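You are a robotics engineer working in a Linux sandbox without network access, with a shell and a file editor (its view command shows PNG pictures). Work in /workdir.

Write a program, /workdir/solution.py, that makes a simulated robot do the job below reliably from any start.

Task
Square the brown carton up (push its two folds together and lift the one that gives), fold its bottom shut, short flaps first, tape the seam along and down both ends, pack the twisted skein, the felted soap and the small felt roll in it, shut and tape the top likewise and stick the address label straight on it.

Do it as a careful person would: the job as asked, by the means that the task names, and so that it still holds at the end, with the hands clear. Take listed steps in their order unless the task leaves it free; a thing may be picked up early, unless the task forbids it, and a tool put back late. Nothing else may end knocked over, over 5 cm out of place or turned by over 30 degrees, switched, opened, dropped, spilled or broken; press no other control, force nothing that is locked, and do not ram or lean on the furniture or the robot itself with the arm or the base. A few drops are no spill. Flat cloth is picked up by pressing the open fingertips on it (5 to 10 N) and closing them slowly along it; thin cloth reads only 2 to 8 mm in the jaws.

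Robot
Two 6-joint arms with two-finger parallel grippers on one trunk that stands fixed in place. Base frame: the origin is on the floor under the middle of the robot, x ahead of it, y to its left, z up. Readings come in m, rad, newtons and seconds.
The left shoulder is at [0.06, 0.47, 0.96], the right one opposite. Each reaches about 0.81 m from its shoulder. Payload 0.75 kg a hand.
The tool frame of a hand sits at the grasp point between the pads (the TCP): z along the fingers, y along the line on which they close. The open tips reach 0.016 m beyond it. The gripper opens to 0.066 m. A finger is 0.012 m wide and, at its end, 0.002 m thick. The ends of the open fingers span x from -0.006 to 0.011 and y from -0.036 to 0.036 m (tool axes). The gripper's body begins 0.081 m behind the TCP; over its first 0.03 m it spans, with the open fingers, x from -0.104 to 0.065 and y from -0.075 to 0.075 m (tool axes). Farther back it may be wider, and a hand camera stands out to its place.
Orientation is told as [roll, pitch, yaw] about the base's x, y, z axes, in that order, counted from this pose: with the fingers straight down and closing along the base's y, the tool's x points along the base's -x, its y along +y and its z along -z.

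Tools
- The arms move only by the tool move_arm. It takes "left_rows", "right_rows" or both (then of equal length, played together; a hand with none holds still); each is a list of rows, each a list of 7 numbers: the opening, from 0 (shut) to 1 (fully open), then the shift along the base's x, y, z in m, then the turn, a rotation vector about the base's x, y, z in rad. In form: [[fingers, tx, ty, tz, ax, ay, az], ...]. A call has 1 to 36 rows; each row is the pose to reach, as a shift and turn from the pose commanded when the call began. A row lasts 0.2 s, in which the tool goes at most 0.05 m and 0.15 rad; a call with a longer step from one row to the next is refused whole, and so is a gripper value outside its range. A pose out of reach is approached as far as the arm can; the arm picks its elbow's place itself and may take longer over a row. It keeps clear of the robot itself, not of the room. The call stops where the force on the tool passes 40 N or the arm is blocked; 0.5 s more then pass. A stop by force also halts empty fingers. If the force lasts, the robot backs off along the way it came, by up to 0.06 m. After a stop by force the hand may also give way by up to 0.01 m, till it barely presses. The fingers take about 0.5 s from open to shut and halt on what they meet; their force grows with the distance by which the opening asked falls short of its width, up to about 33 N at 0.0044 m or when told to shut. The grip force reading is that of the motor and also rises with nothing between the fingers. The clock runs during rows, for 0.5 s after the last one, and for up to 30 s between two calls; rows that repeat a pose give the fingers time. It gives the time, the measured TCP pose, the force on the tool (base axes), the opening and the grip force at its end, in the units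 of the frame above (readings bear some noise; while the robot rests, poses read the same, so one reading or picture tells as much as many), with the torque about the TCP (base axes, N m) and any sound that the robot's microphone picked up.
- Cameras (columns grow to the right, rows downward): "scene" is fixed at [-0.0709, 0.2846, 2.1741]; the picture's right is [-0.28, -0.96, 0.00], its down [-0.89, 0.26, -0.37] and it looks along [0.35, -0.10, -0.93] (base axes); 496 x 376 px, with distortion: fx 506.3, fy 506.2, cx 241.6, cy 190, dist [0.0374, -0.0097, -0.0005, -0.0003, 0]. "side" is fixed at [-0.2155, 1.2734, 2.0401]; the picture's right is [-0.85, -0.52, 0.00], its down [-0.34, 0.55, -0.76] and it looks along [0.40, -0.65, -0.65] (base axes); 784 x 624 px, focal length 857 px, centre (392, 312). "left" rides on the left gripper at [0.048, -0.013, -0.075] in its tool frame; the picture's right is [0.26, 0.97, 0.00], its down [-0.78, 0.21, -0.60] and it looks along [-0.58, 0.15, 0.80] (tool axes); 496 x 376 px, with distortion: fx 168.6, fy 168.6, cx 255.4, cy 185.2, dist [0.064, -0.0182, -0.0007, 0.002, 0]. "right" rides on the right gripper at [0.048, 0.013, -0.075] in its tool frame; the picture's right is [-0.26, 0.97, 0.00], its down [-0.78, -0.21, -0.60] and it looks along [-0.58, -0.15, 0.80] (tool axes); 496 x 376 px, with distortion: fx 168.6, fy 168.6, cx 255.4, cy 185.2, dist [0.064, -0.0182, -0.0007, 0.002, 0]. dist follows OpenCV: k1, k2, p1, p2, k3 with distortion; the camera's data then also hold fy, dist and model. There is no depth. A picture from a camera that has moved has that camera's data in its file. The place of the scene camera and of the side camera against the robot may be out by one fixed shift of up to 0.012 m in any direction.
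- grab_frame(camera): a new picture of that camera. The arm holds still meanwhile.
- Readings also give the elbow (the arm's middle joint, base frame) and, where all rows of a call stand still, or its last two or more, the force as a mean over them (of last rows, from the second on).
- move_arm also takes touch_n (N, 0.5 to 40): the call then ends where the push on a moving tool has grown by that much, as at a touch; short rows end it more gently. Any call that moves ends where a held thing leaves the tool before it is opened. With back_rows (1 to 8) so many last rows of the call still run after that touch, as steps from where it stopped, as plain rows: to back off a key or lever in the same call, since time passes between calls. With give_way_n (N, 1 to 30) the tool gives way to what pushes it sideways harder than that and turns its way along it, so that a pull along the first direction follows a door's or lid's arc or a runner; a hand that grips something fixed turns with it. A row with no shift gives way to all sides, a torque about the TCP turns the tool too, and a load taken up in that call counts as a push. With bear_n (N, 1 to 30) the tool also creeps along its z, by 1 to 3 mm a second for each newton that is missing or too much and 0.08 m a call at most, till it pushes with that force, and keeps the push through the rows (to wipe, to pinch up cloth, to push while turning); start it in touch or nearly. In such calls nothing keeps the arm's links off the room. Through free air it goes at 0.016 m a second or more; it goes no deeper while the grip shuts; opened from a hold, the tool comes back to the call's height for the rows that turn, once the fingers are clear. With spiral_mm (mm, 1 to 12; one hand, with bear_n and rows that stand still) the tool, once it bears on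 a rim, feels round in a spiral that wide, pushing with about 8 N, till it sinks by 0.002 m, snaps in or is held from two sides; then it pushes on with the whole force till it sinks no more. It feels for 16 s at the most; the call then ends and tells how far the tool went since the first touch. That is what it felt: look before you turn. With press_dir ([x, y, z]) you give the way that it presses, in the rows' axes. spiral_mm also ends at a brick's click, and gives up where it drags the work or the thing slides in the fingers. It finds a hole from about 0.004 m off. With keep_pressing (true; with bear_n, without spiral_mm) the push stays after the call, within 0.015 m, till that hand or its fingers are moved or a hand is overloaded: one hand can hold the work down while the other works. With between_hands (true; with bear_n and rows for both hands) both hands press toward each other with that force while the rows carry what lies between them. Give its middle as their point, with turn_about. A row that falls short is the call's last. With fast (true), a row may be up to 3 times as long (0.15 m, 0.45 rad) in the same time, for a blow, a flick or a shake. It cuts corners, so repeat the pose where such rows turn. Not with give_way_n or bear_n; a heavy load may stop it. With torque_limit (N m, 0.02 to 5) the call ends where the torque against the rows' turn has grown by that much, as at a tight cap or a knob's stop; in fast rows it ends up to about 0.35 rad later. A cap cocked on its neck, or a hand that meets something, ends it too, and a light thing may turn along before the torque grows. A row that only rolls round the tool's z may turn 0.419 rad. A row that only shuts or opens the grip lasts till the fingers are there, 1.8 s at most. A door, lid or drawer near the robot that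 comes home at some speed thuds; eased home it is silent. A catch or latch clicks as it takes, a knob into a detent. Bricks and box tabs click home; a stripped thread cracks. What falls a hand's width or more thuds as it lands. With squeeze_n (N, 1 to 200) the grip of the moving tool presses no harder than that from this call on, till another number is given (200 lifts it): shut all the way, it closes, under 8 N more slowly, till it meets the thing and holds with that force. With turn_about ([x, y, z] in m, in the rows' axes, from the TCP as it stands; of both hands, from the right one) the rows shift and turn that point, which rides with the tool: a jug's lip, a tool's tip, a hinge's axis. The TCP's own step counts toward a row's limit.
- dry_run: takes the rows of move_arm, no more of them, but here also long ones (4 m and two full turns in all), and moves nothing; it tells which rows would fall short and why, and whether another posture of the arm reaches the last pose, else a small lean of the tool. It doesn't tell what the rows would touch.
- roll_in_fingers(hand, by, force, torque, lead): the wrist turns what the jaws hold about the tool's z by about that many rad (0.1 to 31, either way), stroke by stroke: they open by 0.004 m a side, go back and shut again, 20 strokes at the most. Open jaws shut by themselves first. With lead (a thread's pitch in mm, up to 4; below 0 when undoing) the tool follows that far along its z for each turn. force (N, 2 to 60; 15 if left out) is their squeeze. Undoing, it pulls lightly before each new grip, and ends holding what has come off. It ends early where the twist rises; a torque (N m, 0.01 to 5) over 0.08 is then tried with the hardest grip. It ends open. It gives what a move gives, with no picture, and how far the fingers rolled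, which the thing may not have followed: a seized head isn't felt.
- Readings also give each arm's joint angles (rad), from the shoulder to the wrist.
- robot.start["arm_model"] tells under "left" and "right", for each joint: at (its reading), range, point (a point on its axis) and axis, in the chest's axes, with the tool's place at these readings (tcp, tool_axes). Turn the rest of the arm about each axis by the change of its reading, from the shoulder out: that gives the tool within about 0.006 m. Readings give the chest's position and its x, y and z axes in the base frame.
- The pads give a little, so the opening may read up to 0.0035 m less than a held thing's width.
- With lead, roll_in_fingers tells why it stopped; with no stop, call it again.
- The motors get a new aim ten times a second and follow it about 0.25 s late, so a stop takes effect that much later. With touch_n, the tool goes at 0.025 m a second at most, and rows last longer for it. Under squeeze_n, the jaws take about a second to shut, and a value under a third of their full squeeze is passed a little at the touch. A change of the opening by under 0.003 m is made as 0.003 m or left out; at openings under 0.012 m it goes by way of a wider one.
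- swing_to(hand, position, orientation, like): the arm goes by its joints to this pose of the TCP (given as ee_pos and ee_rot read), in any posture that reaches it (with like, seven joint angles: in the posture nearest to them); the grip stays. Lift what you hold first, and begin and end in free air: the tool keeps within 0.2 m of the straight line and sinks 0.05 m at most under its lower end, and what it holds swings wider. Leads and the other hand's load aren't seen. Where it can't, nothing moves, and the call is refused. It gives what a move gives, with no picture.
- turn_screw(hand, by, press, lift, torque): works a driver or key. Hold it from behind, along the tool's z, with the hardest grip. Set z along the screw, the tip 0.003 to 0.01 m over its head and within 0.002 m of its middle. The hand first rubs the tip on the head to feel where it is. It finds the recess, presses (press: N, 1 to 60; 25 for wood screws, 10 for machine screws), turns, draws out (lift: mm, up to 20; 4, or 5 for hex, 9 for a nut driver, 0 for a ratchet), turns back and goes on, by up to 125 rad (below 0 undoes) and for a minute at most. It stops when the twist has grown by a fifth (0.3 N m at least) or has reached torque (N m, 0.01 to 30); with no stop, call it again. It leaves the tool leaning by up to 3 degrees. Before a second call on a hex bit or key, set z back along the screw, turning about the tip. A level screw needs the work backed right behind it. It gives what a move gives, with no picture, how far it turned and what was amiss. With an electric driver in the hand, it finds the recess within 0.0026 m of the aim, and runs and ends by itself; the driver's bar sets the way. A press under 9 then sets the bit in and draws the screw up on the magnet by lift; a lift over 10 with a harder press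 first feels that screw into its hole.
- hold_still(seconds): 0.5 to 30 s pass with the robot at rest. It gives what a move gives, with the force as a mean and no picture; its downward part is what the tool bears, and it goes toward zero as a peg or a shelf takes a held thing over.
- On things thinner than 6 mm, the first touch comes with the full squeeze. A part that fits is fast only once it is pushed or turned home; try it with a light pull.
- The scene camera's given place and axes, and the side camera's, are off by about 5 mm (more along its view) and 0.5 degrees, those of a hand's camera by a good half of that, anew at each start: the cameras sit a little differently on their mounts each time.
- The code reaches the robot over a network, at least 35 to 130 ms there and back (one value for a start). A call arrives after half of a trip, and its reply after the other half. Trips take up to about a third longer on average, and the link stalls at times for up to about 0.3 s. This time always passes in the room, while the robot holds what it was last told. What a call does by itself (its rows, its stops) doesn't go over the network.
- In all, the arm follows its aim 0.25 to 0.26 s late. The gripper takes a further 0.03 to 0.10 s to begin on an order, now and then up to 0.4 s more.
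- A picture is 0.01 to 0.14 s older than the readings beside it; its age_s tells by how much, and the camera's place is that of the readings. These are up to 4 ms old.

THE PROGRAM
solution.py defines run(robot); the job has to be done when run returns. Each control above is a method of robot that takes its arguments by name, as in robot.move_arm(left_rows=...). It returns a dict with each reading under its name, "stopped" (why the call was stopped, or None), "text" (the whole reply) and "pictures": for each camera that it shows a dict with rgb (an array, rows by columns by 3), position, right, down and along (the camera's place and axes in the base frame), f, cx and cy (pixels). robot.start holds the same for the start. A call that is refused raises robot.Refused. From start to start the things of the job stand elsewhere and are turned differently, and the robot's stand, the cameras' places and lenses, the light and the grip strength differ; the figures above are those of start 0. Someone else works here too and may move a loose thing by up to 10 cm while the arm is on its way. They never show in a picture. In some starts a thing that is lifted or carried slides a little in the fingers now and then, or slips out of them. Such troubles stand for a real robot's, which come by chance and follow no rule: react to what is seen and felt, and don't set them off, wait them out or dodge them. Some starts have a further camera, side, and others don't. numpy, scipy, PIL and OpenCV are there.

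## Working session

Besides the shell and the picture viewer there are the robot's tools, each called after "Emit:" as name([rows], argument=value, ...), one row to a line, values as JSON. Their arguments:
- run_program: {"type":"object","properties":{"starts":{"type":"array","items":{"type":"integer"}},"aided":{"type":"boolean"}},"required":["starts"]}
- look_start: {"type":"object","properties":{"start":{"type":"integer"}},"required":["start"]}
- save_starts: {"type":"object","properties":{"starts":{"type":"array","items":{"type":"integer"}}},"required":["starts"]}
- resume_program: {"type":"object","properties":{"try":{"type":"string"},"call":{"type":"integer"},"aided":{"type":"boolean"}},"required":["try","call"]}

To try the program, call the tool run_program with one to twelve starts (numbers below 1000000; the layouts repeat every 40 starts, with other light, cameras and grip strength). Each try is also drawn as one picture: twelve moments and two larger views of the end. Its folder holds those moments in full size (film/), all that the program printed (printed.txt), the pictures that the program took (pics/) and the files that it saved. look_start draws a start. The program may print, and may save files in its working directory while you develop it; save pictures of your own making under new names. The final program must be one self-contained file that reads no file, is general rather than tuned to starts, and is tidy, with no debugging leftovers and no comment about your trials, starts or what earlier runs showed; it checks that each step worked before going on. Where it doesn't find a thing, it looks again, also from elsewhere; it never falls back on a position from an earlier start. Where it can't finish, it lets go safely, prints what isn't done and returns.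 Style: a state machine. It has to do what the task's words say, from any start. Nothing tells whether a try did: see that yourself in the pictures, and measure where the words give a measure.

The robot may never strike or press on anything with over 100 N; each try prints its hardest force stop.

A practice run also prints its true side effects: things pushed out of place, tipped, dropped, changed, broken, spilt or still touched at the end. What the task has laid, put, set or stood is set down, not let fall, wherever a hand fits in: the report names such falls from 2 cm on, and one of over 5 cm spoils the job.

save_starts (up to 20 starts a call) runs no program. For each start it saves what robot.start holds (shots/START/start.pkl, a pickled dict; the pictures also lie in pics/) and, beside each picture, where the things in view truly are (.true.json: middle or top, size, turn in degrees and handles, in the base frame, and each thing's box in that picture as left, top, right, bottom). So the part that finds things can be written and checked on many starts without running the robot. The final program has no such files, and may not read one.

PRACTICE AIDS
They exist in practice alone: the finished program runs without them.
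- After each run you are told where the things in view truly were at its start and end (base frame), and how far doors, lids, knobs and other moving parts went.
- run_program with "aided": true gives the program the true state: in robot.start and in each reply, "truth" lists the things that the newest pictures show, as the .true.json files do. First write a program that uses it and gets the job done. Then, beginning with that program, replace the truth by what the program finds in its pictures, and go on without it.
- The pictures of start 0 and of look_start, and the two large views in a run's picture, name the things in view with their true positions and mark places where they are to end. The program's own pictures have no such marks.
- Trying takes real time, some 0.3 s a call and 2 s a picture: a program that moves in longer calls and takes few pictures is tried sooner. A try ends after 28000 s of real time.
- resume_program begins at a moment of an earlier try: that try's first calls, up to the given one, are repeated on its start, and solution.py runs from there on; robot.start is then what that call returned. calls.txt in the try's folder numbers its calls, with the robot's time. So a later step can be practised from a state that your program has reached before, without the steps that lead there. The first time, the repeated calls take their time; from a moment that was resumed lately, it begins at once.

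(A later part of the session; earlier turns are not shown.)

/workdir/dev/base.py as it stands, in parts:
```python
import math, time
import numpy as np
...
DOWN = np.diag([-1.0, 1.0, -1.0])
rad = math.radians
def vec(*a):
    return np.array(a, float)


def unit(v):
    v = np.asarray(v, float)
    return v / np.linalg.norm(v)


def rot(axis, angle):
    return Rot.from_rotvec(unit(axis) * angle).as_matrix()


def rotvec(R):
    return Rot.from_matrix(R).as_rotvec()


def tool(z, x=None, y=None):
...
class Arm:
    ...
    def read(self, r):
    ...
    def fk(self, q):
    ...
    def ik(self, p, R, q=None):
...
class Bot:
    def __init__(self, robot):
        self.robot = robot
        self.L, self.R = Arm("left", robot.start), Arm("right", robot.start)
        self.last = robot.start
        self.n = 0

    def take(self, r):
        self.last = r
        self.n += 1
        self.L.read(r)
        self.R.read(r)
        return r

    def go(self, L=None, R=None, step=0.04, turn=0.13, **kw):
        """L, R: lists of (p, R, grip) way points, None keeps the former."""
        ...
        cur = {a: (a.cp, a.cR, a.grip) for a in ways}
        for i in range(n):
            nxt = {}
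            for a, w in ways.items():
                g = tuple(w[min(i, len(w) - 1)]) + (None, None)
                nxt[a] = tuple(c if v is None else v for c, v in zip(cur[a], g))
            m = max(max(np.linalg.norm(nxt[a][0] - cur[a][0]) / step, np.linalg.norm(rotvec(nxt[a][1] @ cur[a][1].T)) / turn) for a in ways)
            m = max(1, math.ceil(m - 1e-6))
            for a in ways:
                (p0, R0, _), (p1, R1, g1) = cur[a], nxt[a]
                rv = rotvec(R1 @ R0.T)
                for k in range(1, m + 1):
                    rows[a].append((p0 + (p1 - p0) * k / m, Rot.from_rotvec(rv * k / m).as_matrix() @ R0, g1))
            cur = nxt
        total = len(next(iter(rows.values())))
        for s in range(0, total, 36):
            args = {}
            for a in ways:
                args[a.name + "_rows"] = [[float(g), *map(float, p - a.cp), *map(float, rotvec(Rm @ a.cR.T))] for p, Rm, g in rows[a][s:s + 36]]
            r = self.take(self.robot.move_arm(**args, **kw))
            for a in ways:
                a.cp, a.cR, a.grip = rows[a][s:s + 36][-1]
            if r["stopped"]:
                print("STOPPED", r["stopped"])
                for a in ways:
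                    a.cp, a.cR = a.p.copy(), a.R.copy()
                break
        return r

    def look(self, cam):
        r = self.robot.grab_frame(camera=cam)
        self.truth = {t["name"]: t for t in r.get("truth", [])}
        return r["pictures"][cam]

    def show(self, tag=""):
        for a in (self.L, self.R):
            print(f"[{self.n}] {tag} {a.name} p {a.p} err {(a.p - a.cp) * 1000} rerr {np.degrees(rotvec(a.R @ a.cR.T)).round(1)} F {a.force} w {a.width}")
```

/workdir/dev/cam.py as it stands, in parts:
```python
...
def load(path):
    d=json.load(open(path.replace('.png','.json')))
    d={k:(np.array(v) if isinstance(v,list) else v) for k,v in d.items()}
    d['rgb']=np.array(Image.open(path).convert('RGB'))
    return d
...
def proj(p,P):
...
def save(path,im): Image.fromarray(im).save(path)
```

View /workdir/tmp/a.png

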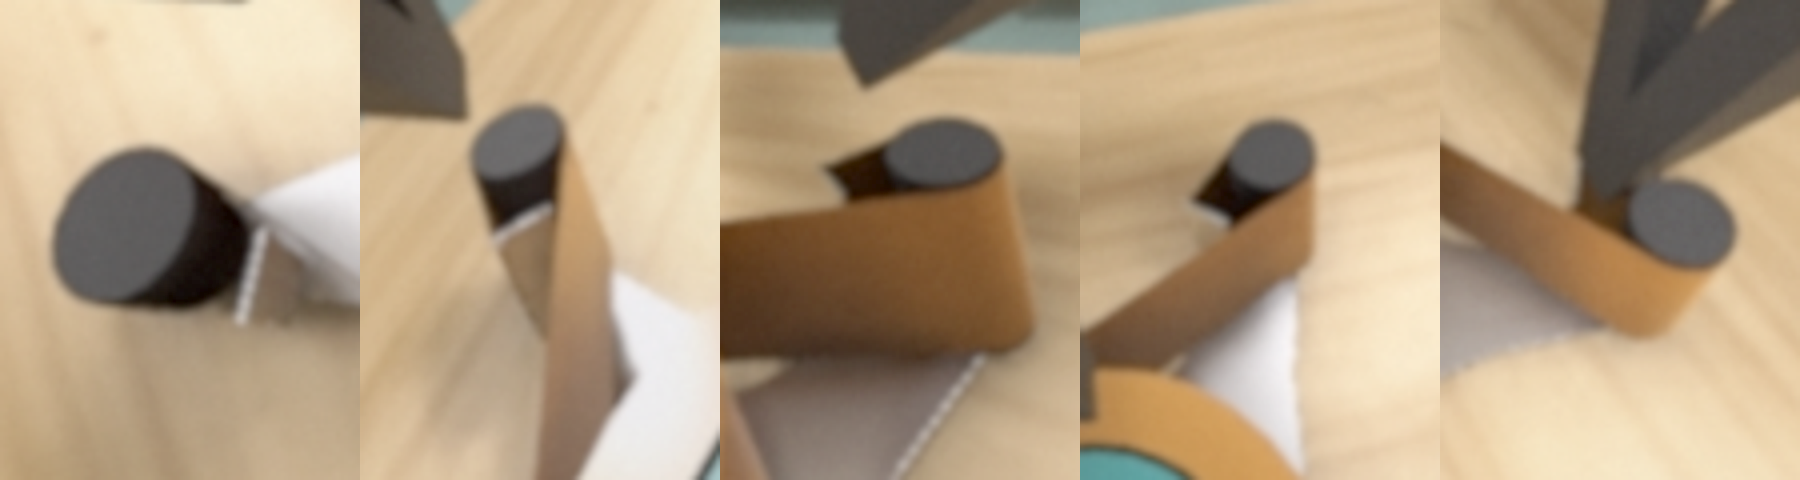

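```bash
cd /workdir/dev; python3 - <<'EOF'
s=open('base.py').read()
s=s.replace('''            r = self.take(self.robot.move_arm(**args, **kw))
''','''            for a in ways:
                q = a.q
                for p, Rm, g in rows[a][s:s + 36]:
                    q, e = a.ik(p, Rm, q)
                    if e > 0.002:
                        print("UNREACHABLE", a.name, p, round(e, 4), q)
                        break
            r = self.take(self.robot.move_arm(**args, **kw))
            extra = [l for l in r["text"].split("\\n") if not l.startswith(("left", "right", "chest", "time_s", "truth"))]
            if extra:
                print("  TEXT", " | ".join(extra)[:500])
''')
s=s.replace('''                for a in ways:
                    a.cp, a.cR = a.p.copy(), a.R.copy()
                break
''','''                for a in ways:
                    a.cp, a.cR = a.p.copy(), a.R.copy()
            self.log.append(({a.name: (a.cp, a.cR) for a in (self.L, self.R)}, {k: v for k, v in r.items() if k not in ("pictures", "truth")}))
            pickle.dump(self.log, open("log.pkl", "wb"))
            if r["stopped"]:
                break
''')
s=s.replace("        self.n = 0\n","        self.n = 0\n        self.log = []\n").replace("import math, time","import math, time, pickle")
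s=s.replace('''    def show(self, tag=""):
        for a in (self.L, self.R):
            print(f"[{self.n}] {tag} {a.name} p {a.p} err {(a.p - a.cp) * 1000} rerr {np.degrees(rotvec(a.R @ a.cR.T)).round(1)} F {a.force} w {a.width}")
''','''    def show(self, tag="", which="LR"):
        print(f"[{self.n}] {tag}", *(f"{a.name[0]}: p {a.p.round(3)} e {((a.p - a.cp) * 1000).round(0)} r {np.degrees(rotvec(a.R @ a.cR.T)).round(0)} F {a.force.round(0)} w {a.width}" for a in (self.L, self.R) if a.name[0].upper() in which))

    def tr(self, cam="side", gun=False):
        self.look(cam)
        T = self.truth
        self.log.append(("truth", T))
        c = T.get("brown carton")
        print("   T", c and (c["centre"], c["yaw"], c["tilt"]), {"".join(w[0] for w in n.split()[2:]): t["now"] for n, t in sorted(T.items()) if "now" in t and "carton" in n},
              {k: v for k, v in T.get("teal tape gun", {}).items() if k in ("centre", "yaw", "tilt", "handles")} if gun else "")


def ori(az, tilt, roll=0.0):
    """fingers lean by tilt (deg) from straight down toward azimuth az (deg)"""
    return rot(Z, rad(az)) @ rot(Y, -rad(tilt)) @ DOWN @ rot(Z, rad(roll))


def tip(p, R, g=None):
    return (p - 0.016 * R[:, 2], R, g)
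''')
open('base.py','w').write(s)
EOF
cat > e3.py <<'EOF'
def run(robot):
    b = Bot(robot)
    c = vec(0.495, 0.122, 0.74); yaw = -85.0
    e = vec(math.cos(rad(yaw)), math.sin(rad(yaw)), 0); n = np.cross(Z, e)
    lf = c - 0.105 * e; hinge = c + 0.105 * e; rf = hinge + 0.14 * e
    RL = ori(yaw, 25); RR = ori(yaw + 180, 25)
    g = 0.6
    pl = lf - 0.014 * e - 0.01 * n; pr = rf + 0.014 * e - 0.02 * n
    b.go(L=tip(pl + 0.10 * Z, RL, g), R=tip(pr + 0.10 * Z, RR, g))
    b.go(L=tip(pl + 0.015 * Z, RL), R=tip(pr + 0.015 * Z, RR), step=0.02); b.show()
    b.look("left"); b.look("right")
    b.go(L=tip(pl, RL), R=tip(pr, RR), step=0.005); b.show()
    pl = pl + 0.012 * e
    b.go(L=tip(pl, RL), R=tip(pr - 0.014 * e, RR), step=0.005); b.show(); b.tr()
    def arc(th):
        th = rad(th)
        return hinge - 0.02 * n + (0.136 * math.cos(th) + 0.008 * math.sin(th)) * e + 0.125 * math.sin(th) * Z
    last = 0
    for end in (10, 30, 60, 90, 115):
        b.go(R=[tip(arc(t), ori(yaw + 180, 25 + 25 * t / 90)) for t in np.linspace(last, end, 6)[1:]], step=0.01); b.show(end); b.tr()
        last = end
    b.go(R=tip(arc(115) + 0.13 * e, b.R.cR), step=0.01); b.show(); b.tr()
    robot.hold_still(seconds=10); b.tr()
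EOF
cat base.py e3.py > ../solution.py
```

```text
(no output)
```

Emit:
run_program(starts=[0], aided=true)

```text
start 0: the program ran to its end; ended at 33 s after 21 calls; force stops 0; side effects: none; picture: runs/007_start0/film.png
truly, at the start (base frame, m): brown carton middle [0.495, 0.122, 0.742], turned -85.0 degrees; twisted skein middle [0.518, 0.536, 0.758], turned 175.0 degrees; brown carton inside top [0.451, 0.119, 0.813], turned -85.0 degrees; felted soap middle [0.387, 0.399, 0.756], turned 102.0 degrees; small felt roll middle [0.474, 0.335, 0.759], turned -74.0 degrees; address label middle [0.499, -0.385, 0.815], turned -81.0 degrees; leaflet middle [0.709, 0.42, 0.887], turned -88.0 degrees; brown carton left bottom flap middle [0.41, 0.15, 0.748], turned to 0.0 degrees (shut 90.0, open 0.0); brown carton left wall middle [0.492, 0.157, 0.748], turned to 2.0 degrees (shut 90.0, open 0.0); brown carton back bottom flap middle [0.421, -0.024, 0.751], turned to 0.0 degrees (shut 90.0, open 0.0); brown carton left top flap middle [0.574, 0.164, 0.748], turned to 0.0 degrees (shut 90.0, open 0.0); brown carton front bottom flap middle [0.409, 0.115, 0.742], turned to 0.0 degrees (shut 90.0, open 0.0); brown carton front top flap middle [0.581, 0.13, 0.742], turned to 0.0 degrees (shut 90.0, open 0.0); brown carton back wall middle [0.507, -0.017, 0.751], turned to 178.0 degrees (shut 90.0, open 0.0); teal tape gun middle [0.531, -0.195, 0.769], turned -3.0 degrees; brown carton back top flap middle [0.593, -0.01, 0.751], turned to 0.0 degrees (shut 90.0, open 0.0)
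truly, at the end (base frame, m): brown carton middle [0.495, 0.122, 0.742], turned -85.0 degrees; twisted skein middle [0.518, 0.536, 0.758], turned 175.0 degrees; brown carton inside top [0.451, 0.119, 0.813], turned -85.0 degrees; felted soap middle [0.387, 0.399, 0.756], turned 102.0 degrees; small felt roll middle [0.474, 0.335, 0.759], turned -74.0 degrees; address label middle [0.499, -0.385, 0.815], turned -81.0 degrees; brown carton left wall middle [0.492, 0.157, 0.748], turned to 2.0 degrees (shut 90.0, open 0.0); brown carton left bottom flap middle [0.41, 0.15, 0.748], turned to 0.0 degrees (shut 90.0, open 0.0); brown carton left top flap middle [0.574, 0.164, 0.748], turned to 0.0 degrees (shut 90.0, open 0.0); brown carton back wall middle [0.507, -0.017, 0.751], turned to 178.0 degrees (shut 90.0, open 0.0); brown carton front bottom flap middle [0.409, 0.115, 0.742], turned to 0.0 degrees (shut 90.0, open 0.0); brown carton back bottom flap middle [0.421, -0.024, 0.751], turned to 0.0 degrees (shut 90.0, open 0.0); brown carton front top flap middle [0.581, 0.13, 0.742], turned to 0.0 degrees (shut 90.0, open 0.0); teal tape gun middle [0.538, -0.191, 0.769], turned -6.0 degrees; brown carton back top flap middle [0.593, -0.01, 0.751], turned to 0.0 degrees (shut 90.0, open 0.0); leaflet middle [0.609, 0.32, 0.558], turned -90.0 degrees
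truly, parts that move: brown carton left bottom flap turns from 90 (shut) to 0 (open) degrees: 0 at the start, 0 to 0 on the way, 0 at the end; brown carton left wall turns from 90 (shut) to 0 (open) degrees: 2 at the start, 2 to 2 on the way, 2 at the end; brown carton back bottom flap turns from 90 (shut) to 0 (open) degrees: 0 at the start, 0 to 0 on the way, 0 at the end; brown carton left top flap turns from 90 (shut) to 0 (open) degrees: 0 at the start, 0 to 0 on the way, 0 at the end; brown carton front bottom flap turns from 90 (shut) to 0 (open) degrees: 0 at the start, 0 to 0 on the way, 0 at the end; brown carton front top flap turns from 90 (shut) to 0 (open) degrees: 0 at the start, 0 to 0 on the way, 0 at the end; brown carton back wall turns from 90 (shut) to 0 (open) degrees: 178 at the start, 178 to 178 on the way, 178 at the end; brown carton back top flap turns from 90 (shut) to 0 (open) degrees: 0 at the start, 0 to 0 on the way, 0 at the end
.04 r: p [ 0.503 -0.135  0.795] e [ 5.  9. 41.] r [ 3. -1.  2.] F [-13.  -8.  31.] w 0.0386
[4]  l: p [0.47  0.236 0.757] e [-5.  2.  3.] r [-1.  1. -0.] F [-6.  2.  2.] w 0.04 r: p [ 0.505 -0.127  0.79 ] e [ 8.  4. 36.] r [ 3. -1.  1.] F [-10.  -7.  26.] w 0.0392
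   T ([0.495, 0.122, 0.742], -85.0, 0) {'bbf': 0.0, 'btf': 0.0, 'bw': 178.0, 'fbf': 0.0, 'lbf': 0.0, 'ltf': 0.0, 'lw': 2.0, 'rbf': -0.0, 'rw': 2.0} 
[5] 10 l: p [0.47  0.236 0.757] e [-5.  2.  3.] r [-1.  1. -0.] F [-4.  2.  2.] w 0.04 r: p [ 0.49  -0.12   0.777] e [-7.  6.  1.] r [0. 1. 2.] F [5. 5. 3.] w 0.0397
   T ([0.495, 0.122, 0.742], -85.0, 0) {'bbf': 0.0, 'bw': 178.0, 'fbf': 0.0, 'ftf': 0.0, 'lbf': 0.0, 'ltf': 0.0, 'lw': 2.0, 'rbf': -0.0, 'rw': 2.0} 
[6] 30 l: p [0.47  0.236 0.757] e [-5.  2.  3.] r [-1.  1. -0.] F [-5.  2.  3.] w 0.04 r: p [ 0.488 -0.121  0.801] e [ -7.  -7. -15.] r [-1.  3.  1.] F [ 1.  0. -4.] w 0.04
   T ([0.495, 0.122, 0.742], -85.0, 0) {'bbf': 0.0, 'bw': 178.0, 'fbf': 0.0, 'ftf': 0.0, 'lbf': 0.0, 'ltf': 0.0, 'lw': 2.0, 'rbf': -0.0, 'rw': 2.0} 
[7] 60 l: p [0.47  0.236 0.757] e [-5.  2.  3.] r [-1.  1. -0.] F [-5.  2.  3.] w 0.04 r: p [ 0.487 -0.076  0.847] e [ -5.  -7. -13.] r [-1.  3.  1.] F [-2. -2. -3.] w 0.04
   T ([0.495, 0.122, 0.742], -85.0, 0) {'bbf': 0.0, 'bw': 178.0, 'fbf': 0.0, 'ftf': 0.0, 'lbf': 0.0, 'ltf': 0.0, 'lw': 2.0, 'rbf': -0.0, 'rw': 2.0} 
[8] 90 l: p [0.47  0.236 0.757] e [-5.  2.  3.] r [-1.  1. -0.] F [-4.  2.  3.] w 0.04 r: p [ 0.482 -0.01   0.874] e [-4. -5. -1.] r [-1.  2.  1.] F [-7. -6.  1.] w 0.04
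   T ([0.495, 0.122, 0.742], -85.0, 0) {'bbf': 0.0, 'btf': 0.0, 'bw': 178.0, 'fbf': 0.0, 'ftf': 0.0, 'lbf': 0.0, 'ltf': 0.0, 'lw': 2.0, 'rbf': -0.0, 'rw': 2.0} 
[9] 115 l: p [0.47  0.236 0.757] e [-5.  2.  3.] r [-1.  1. -0.] F [-4.  2.  3.] w 0.04 r: p [0.477 0.048 0.859] e [-4. -5. -3.] r [-1.  2.  1.] F [-8. -6.  2.] w 0.04
   T ([0.495, 0.122, 0.742], -85.0, 0) {'bbf': 0.0, 'btf': 0.0, 'bw': 178.0, 'fbf': 0.0, 'ftf': 0.0, 'lbf': 0.0, 'ltf': 0.0, 'lw': 2.0, 'rbf': -0.0, 'rw': 2.0} 
[10]  l: p [0.47  0.236 0.757] e [-5.  2.  3.] r [-1.  1. -0.] F [-4.  2.  3.] w 0.04 r: p [ 0.49 -0.08  0.85] e [ -3.  -3. -12.] r [-1.  3.  1.] F [ 9.  5. -4.] w 0.04
   T ([0.495, 0.122, 0.742], -85.0, 0) {'bbf': 0.0, 'bw': 178.0, 'fbf': 0.0, 'ftf': 0.0, 'lbf': 0.0, 'ltf': 0.0, 'lw': 2.0, 'rbf': -0.0, 'rw': 2.0} 
   T ([0.495, 0.122, 0.742], -85.0, 0) {'bbf': 0.0, 'bw': 178.0, 'fbf': 0.0, 'ftf': 0.0, 'lbf': 0.0, 'ltf': 0.0, 'lw': 2.0, 'rbf': -0.0, 'rw': 2.0}
```

```bash
cd /workdir/dev; cat > e4.py <<'EOF'
def run(robot):
    b = Bot(robot)
    p = robot.start["pictures"]["side"]
    P = vec(0.52, 0.72, 1.28)
    v = unit(P - vec(0.85, 0.52, 0) * 0.06 - p["position"])
    z = vec(0.85, 0.52, 0); z = unit(z - v * (z @ v))
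    out = []
    for R, g in ((tool(z, x=v), 1), (tool(z, x=v), 0), (tool(z, y=v), 1)):
        b.go(L=(P, R, g)); b.go(L=(None,)); b.show()
        b.look("side"); b.look("left"); out.append((b.L.p, b.L.R))
    pickle.dump(out, open("poses.pkl", "wb"))
EOF
cat base.py e4.py > ../solution.py
```

```text
(no output)
```

Emit:
run_program(starts=[0], aided=true)

```text
start 0: the program ran to its end; ended at 9 s after 12 calls; force stops 0; side effects: none; picture: runs/008_start0/film.png
truly, at the start (base frame, m): brown carton middle [0.495, 0.122, 0.742], turned -85.0 degrees; twisted skein middle [0.518, 0.536, 0.758], turned 175.0 degrees; brown carton inside top [0.451, 0.119, 0.813], turned -85.0 degrees; felted soap middle [0.387, 0.399, 0.756], turned 102.0 degrees; small felt roll middle [0.474, 0.335, 0.759], turned -74.0 degrees; address label middle [0.499, -0.385, 0.815], turned -81.0 degrees; leaflet middle [0.709, 0.42, 0.887], turned -88.0 degrees; brown carton left bottom flap middle [0.41, 0.15, 0.748], turned to 0.0 degrees (shut 90.0, open 0.0); brown carton left wall middle [0.492, 0.157, 0.748], turned to 2.0 degrees (shut 90.0, open 0.0); brown carton back bottom flap middle [0.421, -0.024, 0.751], turned to 0.0 degrees (shut 90.0, open 0.0); brown carton left top flap middle [0.574, 0.164, 0.748], turned to 0.0 degrees (shut 90.0, open 0.0); brown carton front bottom flap middle [0.409, 0.115, 0.742], turned to 0.0 degrees (shut 90.0, open 0.0); brown carton front top flap middle [0.581, 0.13, 0.742], turned to 0.0 degrees (shut 90.0, open 0.0); brown carton back wall middle [0.507, -0.017, 0.751], turned to 178.0 degrees (shut 90.0, open 0.0); teal tape gun middle [0.531, -0.195, 0.769], turned -3.0 degrees; brown carton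 back top flap middle [0.593, -0.01, 0.751], turned to 0.0 degrees (shut 90.0, open 0.0)
truly, at the end (base frame, m): brown carton middle [0.495, 0.122, 0.742], turned -85.0 degrees; twisted skein middle [0.518, 0.536, 0.758], turned 175.0 degrees; brown carton inside top [0.451, 0.119, 0.813], turned -85.0 degrees; felted soap middle [0.387, 0.399, 0.756], turned 102.0 degrees; small felt roll middle [0.474, 0.335, 0.759], turned -74.0 degrees; address label middle [0.499, -0.385, 0.815], turned -81.0 degrees; brown carton back bottom flap middle [0.421, -0.024, 0.751], turned to 0.0 degrees (shut 90.0, open 0.0); brown carton front bottom flap middle [0.409, 0.115, 0.742], turned to 0.0 degrees (shut 90.0, open 0.0); brown carton back wall middle [0.507, -0.017, 0.751], turned to 178.0 degrees (shut 90.0, open 0.0); brown carton left bottom flap middle [0.41, 0.15, 0.748], turned to 0.0 degrees (shut 90.0, open 0.0); brown carton left wall middle [0.492, 0.157, 0.748], turned to 2.0 degrees (shut 90.0, open 0.0); teal tape gun middle [0.531, -0.195, 0.769], turned -3.0 degrees; brown carton back top flap middle [0.593, -0.01, 0.751], turned to 0.0 degrees (shut 90.0, open 0.0)
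truly, parts that move: brown carton left bottom flap turns from 90 (shut) to 0 (open) degrees: 0 at the start, 0 to 0 on the way, 0 at the end; brown carton left wall turns from 90 (shut) to 0 (open) degrees: 2 at the start, 2 to 2 on the way, 2 at the end; brown carton back bottom flap turns from 90 (shut) to 0 (open) degrees: 0 at the start, 0 to 0 on the way, 0 at the end; brown carton left top flap turns from 90 (shut) to 0 (open) degrees: 0 at the start, 0 to 0 on the way, 0 at the end; brown carton front bottom flap turns from 90 (shut) to 0 (open) degrees: 0 at the start, 0 to 0 on the way, 0 at the end; brown carton front top flap turns from 90 (shut) to 0 (open) degrees: 0 at the start, 0 to 0 on the way, 0 at the end; brown carton back wall turns from 90 (shut) to 0 (open) degrees: 178 at the start, 178 to 178 on the way, 178 at the end; brown carton back top flap turns from 90 (shut) to 0 (open) degrees: 0 at the start, 0 to 0 on the way, 0 at the end
[2]  l: p [0.524 0.72  1.278] e [ 4.  0. -2.] r [0. 0. 0.] F [-5. -2. -2.] w 0.0659 r: p [ 0.288 -0.024  1.075] e [ 0.  0. -0.] r [ 0. -0. -0.] F [1. 0. 1.] w 0.0659
[4]  l: p [0.524 0.72  1.278] e [ 4.  0. -2.] r [0. 0. 0.] F [-4. -2. -3.] w 0.0 r: p [ 0.288 -0.024  1.075] e [ 0.  0. -0.] r [ 0. -0. -0.] F [-0.  0. -1.] w 0.0659
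UNREACHABLE left [0.52 0.72 1.28] 0.0226 [-0.362  -0.0812  1.7015 -2.0874  0.4195  3.0543]
UNREACHABLE left [0.52 0.72 1.28] 0.2805 [-0.3621 -0.083   1.6932 -2.0481  0.4068  3.0543]
[6]  l: p [0.524 0.72  1.279] e [ 4. -0. -1.] r [55. 51. 12.] F [-5. -1. -1.] w 0.0659 r: p [ 0.288 -0.024  1.075] e [ 0.  0. -0.] r [ 0. -0. -0.] F [0. 0. 0.] w 0.0659
```

```bash
cd /workdir/dev; sed -i 's/(tool(z, y=v), 1))/(tool(z, y=-v), 1))/; s/P = vec(0.52, 0.72, 1.28)/P = vec(0.52, 0.66, 1.24)/' e4.py; cat base.py e4.py > ../solution.py
```

```text
(no output)
```

Emit:
run_program(starts=[0], aided=true)

```text
start 0: the program ran to its end; ended at 11 s after 12 calls; force stops 0; side effects: none; picture: runs/009_start0/film.png
truly, at the start (base frame, m): brown carton middle [0.495, 0.122, 0.742], turned -85.0 degrees; twisted skein middle [0.518, 0.536, 0.758], turned 175.0 degrees; brown carton inside top [0.451, 0.119, 0.813], turned -85.0 degrees; felted soap middle [0.387, 0.399, 0.756], turned 102.0 degrees; small felt roll middle [0.474, 0.335, 0.759], turned -74.0 degrees; address label middle [0.499, -0.385, 0.815], turned -81.0 degrees; leaflet middle [0.709, 0.42, 0.887], turned -88.0 degrees; brown carton left bottom flap middle [0.41, 0.15, 0.748], turned to 0.0 degrees (shut 90.0, open 0.0); brown carton left wall middle [0.492, 0.157, 0.748], turned to 2.0 degrees (shut 90.0, open 0.0); brown carton back bottom flap middle [0.421, -0.024, 0.751], turned to 0.0 degrees (shut 90.0, open 0.0); brown carton left top flap middle [0.574, 0.164, 0.748], turned to 0.0 degrees (shut 90.0, open 0.0); brown carton front bottom flap middle [0.409, 0.115, 0.742], turned to 0.0 degrees (shut 90.0, open 0.0); brown carton front top flap middle [0.581, 0.13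, 0.742], turned to 0.0 degrees (shut 90.0, open 0.0); brown carton back wall middle [0.507, -0.017, 0.751], turned to 178.0 degrees (shut 90.0, open 0.0); teal tape gun middle [0.531, -0.195, 0.769], turned -3.0 degrees; brown carton back top flap middle [0.593, -0.01, 0.751], turned to 0.0 degrees (shut 90.0, open 0.0)
truly, at the end (base frame, m): brown carton middle [0.495, 0.122, 0.742], turned -85.0 degrees; twisted skein middle [0.518, 0.536, 0.758], turned 175.0 degrees; brown carton inside top [0.451, 0.119, 0.813], turned -85.0 degrees; felted soap middle [0.387, 0.399, 0.756], turned 102.0 degrees; small felt roll middle [0.474, 0.335, 0.759], turned -74.0 degrees; address label middle [0.499, -0.385, 0.815], turned -81.0 degrees; brown carton back bottom flap middle [0.421, -0.024, 0.751], turned to 0.0 degrees (shut 90.0, open 0.0); brown carton front bottom flap middle [0.409, 0.115, 0.742], turned to 0.0 degrees (shut 90.0, open 0.0); brown carton back wall middle [0.507, -0.017, 0.751], turned to 178.0 degrees (shut 90.0, open 0.0); brown carton left bottom flap middle [0.41, 0.15, 0.748], turned to 0.0 degrees (shut 90.0, open 0.0); brown carton left wall middle [0.492, 0.157, 0.748], turned to 2.0 degrees (shut 90.0, open 0.0); teal tape gun middle [0.531, -0.195, 0.769], turned -3.0 degrees; brown carton back top flap middle [0.593, -0.01, 0.751], turned to 0.0 degrees (shut 90.0, open 0.0)
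truly, parts that move: brown carton left bottom flap turns from 90 (shut) to 0 (open) degrees: 0 at the start, 0 to 0 on the way, 0 at the end; brown carton left wall turns from 90 (shut) to 0 (open) degrees: 2 at the start, 2 to 2 on the way, 2 at the end; brown carton back bottom flap turns from 90 (shut) to 0 (open) degrees: 0 at the start, 0 to 0 on the way, 0 at the end; brown carton left top flap turns from 90 (shut) to 0 (open) degrees: 0 at the start, 0 to 0 on the way, 0 at the end; brown carton front bottom flap turns from 90 (shut) to 0 (open) degrees: 0 at the start, 0 to 0 on the way, 0 at the end; brown carton front top flap turns from 90 (shut) to 0 (open) degrees: 0 at the start, 0 to 0 on the way, 0 at the end; brown carton back wall turns from 90 (shut) to 0 (open) degrees: 178 at the start, 178 to 178 on the way, 178 at the end; brown carton back top flap turns from 90 (shut) to 0 (open) degrees: 0 at the start, 0 to 0 on the way, 0 at the end
[2]  l: p [0.523 0.66  1.237] e [ 3. -0. -3.] r [-0.  0.  0.] F [-4. -1. -2.] w 0.0659 r: p [ 0.288 -0.024  1.075] e [ 0.  0. -0.] r [ 0. -0. -0.] F [1. 1. 1.] w 0.0659
[4]  l: p [0.523 0.66  1.238] e [ 3. -1. -2.] r [-0.  0.  0.] F [-4. -2. -1.] w 0.0 r: p [ 0.288 -0.024  1.075] e [ 0.  0. -0.] r [ 0. -0. -0.] F [ 0. -0.  0.] w 0.0659
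[6]  l: p [0.525 0.66  1.235] e [ 5.  0. -5.] r [-0.  1. -1.] F [5. 1. 1.] w 0.0659 r: p [ 0.288 -0.024  1.075] e [ 0.  0. -0.] r [ 0. -0. -0.] F [0. 0. 0.] w 0.0659
```

```bash
cd /workdir/dev; ls ../runs/009_start0 ../runs/009_start0/pics | tr '\n' ' '; python3 -c "
from cam import *
import pickle,glob
poses=pickle.load(open(glob.glob('../runs/009_start0/**/poses.pkl',recursive=True)[0],'rb'))
fs=sorted(glob.glob('../runs/009_start0/pics/*_side.png'))[1:]
ims=[]
for f,(p,R),ax in zip(fs,poses,(1,1,0)):
    pic=load(f); res=0.0005
    a=np.arange(-0.13,0.13,res); z=np.arange(-0.26,0.05,res)
    P=p+z[:,None,None]*R[:,2]+a[None,:,None]*R[:,ax]
    uv=proj(pic,P).astype(np.float32)
    im=cv2.remap(pic['rgb'],uv[...,0],uv[...,1],cv2.INTER_CUBIC); im=(255*(im/255.)**0.6).astype(np.uint8)
    for zz in np.arange(-0.24,0.05,0.02):
        cv2.putText(im,f'{zz:.2f}',(0,int((zz+0.26)/res)+4),0,0.35,(255,0,0))
        for aa in np.arange(-0.12,0.13,0.02): cv2.circle(im,(int(round((aa+0.13)/res)),int(round((zz+0.26)/res))),1,(255,0,0) if abs(aa)>1e-3 else (0,255,0),-1)
    ims.append(im)
save('../tmp/a.png',np.hstack(ims))
"
```

```text
../runs/009_start0: calls.txt film film.png log.pkl pics poses.pkl printed.txt solution.py  ../runs/009_start0/pics: 000_left.json 000_left.png 000_right.json 000_right.png 000_scene.json 000_scene.png 000_side.json 000_side.png 003_side.json 003_side.png 004_left.json 004_left.png 008_side.json 008_side.png 009_left.json 009_left.png 012_side.json 012_side.png 014_left.json 014_left.png 
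```

View /workdir/tmp/a.png

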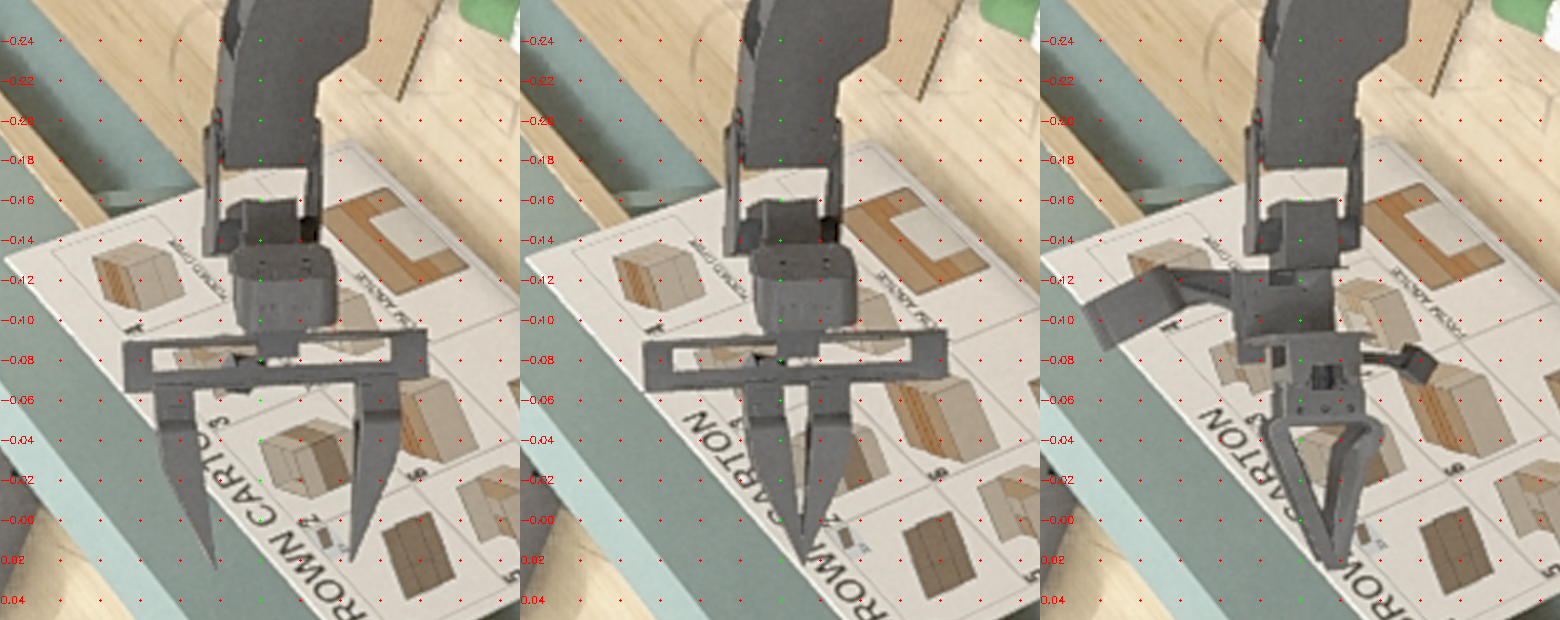

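```bash
cd /workdir/dev; cat > e3.py <<'EOF'
def run(robot):
    b = Bot(robot)
    c = vec(0.495, 0.122, 0.74); yaw = -85.0
    e = vec(math.cos(rad(yaw)), math.sin(rad(yaw)), 0); n = np.cross(Z, e)
    lf = c - 0.105 * e; hinge = c + 0.105 * e; rf = hinge + 0.14 * e
    RL = ori(yaw, 25); RR = tool(-Z - 0.42 * e + 0.35 * n, y=-n)
    pl = lf - 0.014 * e - 0.02 * n; pr = rf + 0.014 * e - 0.025 * n
    b.go(L=tip(pl + 0.10 * Z, RL, 0.6), R=tip(pr + 0.10 * Z, RR, 0))
    b.go(L=tip(pl + 0.015 * Z, RL), R=tip(pr + 0.015 * Z, RR), step=0.02); b.show()
    b.go(L=tip(pl - 0.003 * Z, RL), R=tip(pr - 0.003 * Z, RR), step=0.005); b.show()
    b.look("left"); b.look("right")
    pl = pl + 0.012 * e
    b.go(L=tip(pl- 0.003 * Z, RL), R=tip(pr - 0.02 * e- 0.003 * Z, RR), step=0.005); b.show(); b.tr()
    def arc(th):
        th = rad(th)
        return hinge - 0.025 * n + (0.132 * math.cos(th) + 0.008 * math.sin(th)) * e + 0.125 * math.sin(th) * Z
    last = 0
    for end in (10, 30, 60, 90, 115):
        b.go(R=[tip(arc(t), rot(n, rad(25 * t / 90)) @ RR) for t in np.linspace(last, end, 6)[1:]], step=0.01); b.show(end); b.tr()
        last = end
    b.go(R=tip(arc(115) + 0.13 * e, b.R.cR), step=0.01); b.show(); b.tr()
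    robot.hold_still(seconds=10); b.tr()
EOF
python3 -c "
import numpy as np
from base import *
e=vec(0,-1,0);n=np.cross(Z,e); z=unit(-Z-0.42*e); print(z, rot(n,rad(25))@z)"
cat base.py e3.py > ../solution.py
```

```text
[-0.      0.3872 -0.922 ] [ 0.      0.7406 -0.6719]
```

Emit:
run_program(starts=[0], aided=true)

```text
start 0: the program ran to its end; ended at 33 s after 21 calls; force stops 0; side effects: none; picture: runs/010_start0/film.png
truly, at the start (base frame, m): brown carton middle [0.495, 0.122, 0.742], turned -85.0 degrees; twisted skein middle [0.518, 0.536, 0.758], turned 175.0 degrees; brown carton inside top [0.451, 0.119, 0.813], turned -85.0 degrees; felted soap middle [0.387, 0.399, 0.756], turned 102.0 degrees; small felt roll middle [0.474, 0.335, 0.759], turned -74.0 degrees; address label middle [0.499, -0.385, 0.815], turned -81.0 degrees; leaflet middle [0.709, 0.42, 0.887], turned -88.0 degrees; brown carton left bottom flap middle [0.41, 0.15, 0.748], turned to 0.0 degrees (shut 90.0, open 0.0); brown carton left wall middle [0.492, 0.157, 0.748], turned to 2.0 degrees (shut 90.0, open 0.0); brown carton back bottom flap middle [0.421, -0.024, 0.751], turned to 0.0 degrees (shut 90.0, open 0.0); brown carton left top flap middle [0.574, 0.164, 0.748], turned to 0.0 degrees (shut 90.0, open 0.0); brown carton front bottom flap middle [0.409, 0.115, 0.742], turned to 0.0 degrees (shut 90.0, open 0.0); brown carton front top flap middle [0.581, 0.13, 0.742], turned to 0.0 degrees (shut 90.0, open 0.0); brown carton back wall middle [0.507, -0.017, 0.751], turned to 178.0 degrees (shut 90.0, open 0.0); teal tape gun middle [0.531, -0.195, 0.769], turned -3.0 degrees; brown carton back top flap middle [0.593, -0.01, 0.751],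 turned to 0.0 degrees (shut 90.0, open 0.0)
truly, at the end (base frame, m): brown carton middle [0.496, 0.125, 0.742], turned -86.0 degrees; twisted skein middle [0.518, 0.536, 0.758], turned 175.0 degrees; brown carton inside top [0.451, 0.122, 0.813], turned -86.0 degrees; felted soap middle [0.387, 0.399, 0.756], turned 102.0 degrees; small felt roll middle [0.55, 0.362, 0.759], turned -77.0 degrees; address label middle [0.499, -0.385, 0.815], turned -81.0 degrees; brown carton left wall middle [0.493, 0.16, 0.748], turned to 2.0 degrees (shut 90.0, open 0.0); brown carton left bottom flap middle [0.411, 0.154, 0.748], turned to 0.0 degrees (shut 90.0, open 0.0); brown carton back wall middle [0.506, -0.015, 0.751], turned to 178.0 degrees (shut 90.0, open 0.0); brown carton left top flap middle [0.576, 0.166, 0.748], turned to 0.0 degrees (shut 90.0, open 0.0); brown carton front bottom flap middle [0.41, 0.119, 0.742], turned to 0.0 degrees (shut 90.0, open 0.0); brown carton back bottom flap middle [0.42, -0.021, 0.751], turned to 0.0 degrees (shut 90.0, open 0.0); teal tape gun middle [0.531, -0.195, 0.769], turned -3.0 degrees; brown carton right top flap middle [0.591, -0.044, 0.744], turned to -0.0 degrees (shut 90.0, open 0.0); brown carton front top flap middle [0.582, 0.131, 0.742], turned to 0.0 degrees (shut 90.0, open 0.0); brown carton back top flap middle [0.592, -0.008, 0.751], turned to 0.0 degrees (shut 90.0, open 0.0)
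truly, parts that move: brown carton left bottom flap turns from 90 (shut) to 0 (open) degrees: 0 at the start, 0 to 0 on the way, 0 at the end; brown carton left wall turns from 90 (shut) to 0 (open) degrees: 2 at the start, 2 to 2 on the way, 2 at the end; brown carton back bottom flap turns from 90 (shut) to 0 (open) degrees: 0 at the start, 0 to 0 on the way, 0 at the end; brown carton left top flap turns from 90 (shut) to 0 (open) degrees: 0 at the start, 0 to 0 on the way, 0 at the end; brown carton front bottom flap turns from 90 (shut) to 0 (open) degrees: 0 at the start, 0 to 0 on the way, 0 at the end; brown carton front top flap turns from 90 (shut) to 0 (open) degrees: 0 at the start, 0 to 0 on the way, 0 at the end; brown carton back wall turns from 90 (shut) to 0 (open) degrees: 178 at the start, 178 to 178 on the way, 178 at the end; brown carton back top flap turns from 90 (shut) to 0 (open) degrees: 0 at the start, 0 to 0 on the way, 0 at the end
 [ 0.486 -0.147  0.758] e [-2. -3.  7.] r [0. 2. 1.] F [ 1. -0.  2.] w 0.0
[4]  l: p [0.465 0.244 0.756] e [-0. 10.  4.] r [-1.  1.  1.] F [-10.   7.   9.] w 0.0394 r: p [ 0.49  -0.142  0.758] e [  4. -18.   7.] r [-0.  2. -1.] F [-12. -13.  15.] w 0.0
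   T ([0.495, 0.122, 0.742], -85.0, 0) {'bbf': 0.0, 'btf': 0.0, 'bw': 178.0, 'fbf': 0.0, 'ftf': 0.0, 'lbf': 0.0, 'ltf': 0.0, 'lw': 2.0, 'rbf': -0.0} 
[5] 10 l: p [0.465 0.244 0.756] e [-0. 10.  4.] r [-1.  1.  1.] F [-10.   8.  12.] w 0.0392 r: p [ 0.481 -0.127  0.766] e [-6. -4. -9.] r [-1.  3.  1.] F [ 5.  4. -5.] w 0.0
   T ([0.496, 0.125, 0.742], -86.0, 0) {'bbf': 0.0, 'btf': 0.0, 'bw': 178.0, 'fbf': 0.0, 'ftf': 0.0, 'lbf': 0.0, 'ltf': 0.0, 'lw': 2.0, 'rbf': -0.0} 
[6] 30 l: p [0.465 0.244 0.756] e [-0. 10.  4.] r [-1.  1.  1.] F [-10.   7.  12.] w 0.0392 r: p [ 0.48  -0.116  0.805] e [ -6.  -5. -11.] r [-1.  3.  1.] F [ 4.  2. -4.] w 0.0
   T ([0.496, 0.125, 0.742], -86.0, 0) {'bbf': 0.0, 'btf': 0.0, 'bw': 178.0, 'fbf': 0.0, 'ftf': 0.0, 'lbf': 0.0, 'ltf': 0.0, 'lw': 2.0, 'rbf': -0.0} 
[7] 60 l: p [0.465 0.244 0.756] e [-0. 10.  4.] r [-1.  1.  1.] F [-10.   8.  12.] w 0.0392 r: p [ 0.476 -0.074  0.846] e [ -5.  -7. -14.] r [-1.  3.  1.] F [-0.  0. -4.] w 0.0
   T ([0.496, 0.125, 0.742], -86.0, 0) {'bbf': 0.0, 'btf': 0.0, 'bw': 178.0, 'fbf': 0.0, 'ftf': 0.0, 'lbf': 0.0, 'ltf': 0.0, 'lw': 2.0, 'rbf': -0.0} 
[8] 90 l: p [0.465 0.244 0.756] e [-0. 10.  5.] r [-1.  1.  1.] F [-10.   8.  12.] w 0.0392 r: p [ 0.472 -0.009  0.874] e [-4. -5. -1.] r [-1.  2.  1.] F [-6. -5.  1.] w 0.0
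   T ([0.496, 0.125, 0.742], -86.0, 0) {'bbf': 0.0, 'btf': 0.0, 'bw': 178.0, 'fbf': 0.0, 'ftf': 0.0, 'lbf': 0.0, 'ltf': 0.0, 'lw': 2.0, 'rbf': -0.0} 
[9] 115 l: p [0.465 0.244 0.756] e [-0. 10.  5.] r [-1.  1.  1.] F [-9.  8. 12.] w 0.0392 r: p [0.467 0.045 0.86 ] e [-4. -6. -2.] r [-1.  1.  1.] F [-5. -5.  3.] w 0.0
   T ([0.496, 0.125, 0.742], -86.0, 0) {'bbf': 0.0, 'btf': 0.0, 'bw': 178.0, 'fbf': 0.0, 'ftf': 0.0, 'lbf': 0.0, 'ltf': 0.0, 'lw': 2.0, 'rbf': -0.0} 
[10]  l: p [0.465 0.244 0.756] e [-0. 10.  5.] r [-1.  1.  1.] F [-10.   8.  12.] w 0.0392 r: p [ 0.481 -0.083  0.851] e [ -2.  -4. -11.] r [-1.  2.  1.] F [ 7.  5. -4.] w 0.0
   T ([0.496, 0.125, 0.742], -86.0, 0) {'bbf': 0.0, 'btf': 0.0, 'bw': 178.0, 'fbf': 0.0, 'ftf': 0.0, 'lbf': 0.0, 'ltf': 0.0, 'lw': 2.0, 'rbf': -0.0} 
   T ([0.496, 0.125, 0.742], -86.0, 0) {'bbf': 0.0, 'btf': 0.0, 'bw': 178.0, 'fbf': 0.0, 'ftf': 0.0, 'lbf': 0.0, 'ltf': 0.0, 'lw': 2.0, 'rbf': -0.0}
```

```bash
cd /workdir/dev; cat > fitkp.py <<'EOF'
from base import *
st=pickle.load(open('../shots/0/start.pkl','rb'))
arms={n:Arm(n,st) for n in ('left','right')}
D={n:[] for n in arms}
for run in ('007','009','010'):
    for c,r in pickle.load(open(f'../runs/{run}_start0/log.pkl','rb')):
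        if c=='truth': continue
        for n,a in arms.items():
            a.read(r); p,R,pts,axs=a.fk(a.q)
            J=np.vstack([np.cross(axs,p-pts).T,axs.T])
            dq=np.linalg.solve(J,np.r_[c[n][0]-a.p,rotvec(c[n][1]@a.R.T)])
            tau=J.T@np.r_[a.force,a.torque]
            D[n].append((dq,tau,np.r_[p-a.p,rotvec(R@a.R.T)]))
for n in D:
    dq=np.array([d[0] for d in D[n]]); tau=np.array([d[1] for d in D[n]])
    print(n,'fk err',np.abs(np.array([d[2] for d in D[n]])).max(0))
    for j in range(6):
        A=np.c_[dq[:,j],np.ones(len(dq))]; k=np.linalg.lstsq(A,-tau[:,j],rcond=None)[0]
        print(n,j,k,'res',np.std(A@k+tau[:,j]).round(3),'tau pct',np.percentile(tau[:,j],[0,10,50,90,100]).round(2))
print(np.c_[np.array([d[0] for d in D['right']])*1000,np.array([d[1] for d in D['right']])].round(2)[-12:])
EOF
python3 fitkp.py
```

```text
left fk err [0.0005 0.0005 0.0012 0.0012 0.0025 0.0016]
left 0 [44.8218 -0.3073] res 0.492 tau pct [-1.42 -1.27  0.01  0.54  0.94]
left 1 [75.9563  0.5644] res 1.097 tau pct [-3.43 -3.19 -0.42  0.22  0.78]
left 2 [93.9985 -0.6025] res 0.609 tau pct [-0.83 -0.45  1.42  2.05  2.5 ]
left 3 [2.9217 0.1658] res 0.247 tau pct [-0.5  -0.48 -0.16  0.23  0.34]
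left 4 [31.3893 -0.2307] res 0.397 tau pct [-0.49  0.14  0.98  1.5   1.6 ]
left 5 [ 2.1423 -0.0553] res 0.053 tau pct [-0.06 -0.02  0.05  0.12  0.15]
right fk err [0.0008 0.0007 0.0007 0.0013 0.0026 0.0029]
right 0 [33.5509 -0.3999] res 0.722 tau pct [-1.8  -0.66  0.2   1.04  1.67]
right 1 [172.5942   1.305 ] res 2.02 tau pct [-14.63  -7.49  -0.11   1.69   1.89]
right 2 [105.1103  -0.2632] res 1.261 tau pct [-4.26 -3.07 -0.27  1.82  2.36]
right 3 [ 9.2294 -0.0941] res 0.382 tau pct [-0.61 -0.39  0.01  0.65  1.1 ]
right 4 [15.9961  0.3088] res 1.037 tau pct [-2.1  -0.98 -0.18  1.72  2.12]
right 5 [0.5238 0.0623] res 0.049 tau pct [-0.19 -0.13 -0.06 -0.01  0.05]
[[  0.1    2.21  -5.71   0.93   6.2    0.41  -0.17   0.11  -0.05  -0.01  -0.19  -0.03]
 [  0.1    2.21  -5.71   0.93   6.2    0.41   0.1   -0.15  -0.23   0.09  -0.26  -0.03]
 [ 16.98   6.84   9.22 -16.7  -52.29  21.12   0.39  -1.07  -0.31   0.04   0.21  -0.06]
 [ 13.02  10.69  11.64  -5.91 -55.23  12.54   0.06  -1.37  -1.2    0.07  -0.27  -0.05]
 [ 12.82  16.32   3.18  -5.33 -52.    10.08  -0.42  -1.24  -0.91  -0.05  -0.21  -0.07]
 [ 41.87  24.75 -13.41 -13.94 -51.58  20.66  -1.8   -4.56   2.29  -0.38   1.63   0.05]
 [  8.09 -18.34  11.51  11.53 -48.93  -6.07  -0.16   1.25  -1.12   0.06  -0.89  -0.  ]
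 [  9.19 -18.61   5.52  11.66 -42.76  -5.36  -0.63   1.54  -0.37  -0.13  -0.75  -0.05]
 [ 11.38 -19.85   0.5   25.3  -42.43 -21.51   0.31   1.89   1.13  -0.26   0.04  -0.07]
 [ 10.27   5.24  -2.88  29.22 -41.97 -22.63   0.84  -0.04   1.7   -0.28   0.97  -0.06]
 [  9.18   9.17 -13.34  36.9  -32.4  -30.8    0.65  -1.43   0.6   -0.15   0.84  -0.07]
 [ 11.63 -22.27  13.04  54.33 -26.74 -48.91  -0.69   1.34  -1.23   0.24  -1.06  -0.05]]
```

```bash
cd /workdir/dev; cat > e5.py <<'EOF'
def run(robot):
    b = Bot(robot)
    rng = np.random.default_rng(1)
    for i in range(24):
        w = {}
        for a, s in ((b.L, 1), (b.R, -1)):
            while True:
                p = vec(rng.uniform(0.33, 0.52), s * rng.uniform(0.12, 0.3), rng.uniform(0.87, 1.0))
                R = ori(-s * rng.uniform(0, 80), rng.uniform(0, 60), rng.uniform(-50, 50))
                q, e = a.ik(p, R)
                if e < 0.001 and q[4] > 0.35 and q[2] > 0.4 and abs(q[3]) < 1.8 and abs(q[5]) < 2.5:
                    break
            w[a.name[0].upper()] = (p, R, 1)
        b.go(**w)
        b.go(L=(None,), R=(None,))
        b.look("left"); b.look("right"); b.log.append(("pic", i))
        for k in range(3):
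            b.go(**{n: (p + rng.normal(size=3) * 0.004 * (k + 1), None) for n, (p, R, g) in w.items()})
EOF
cat base.py e5.py > ../solution.py
```

```text
(no output)
```

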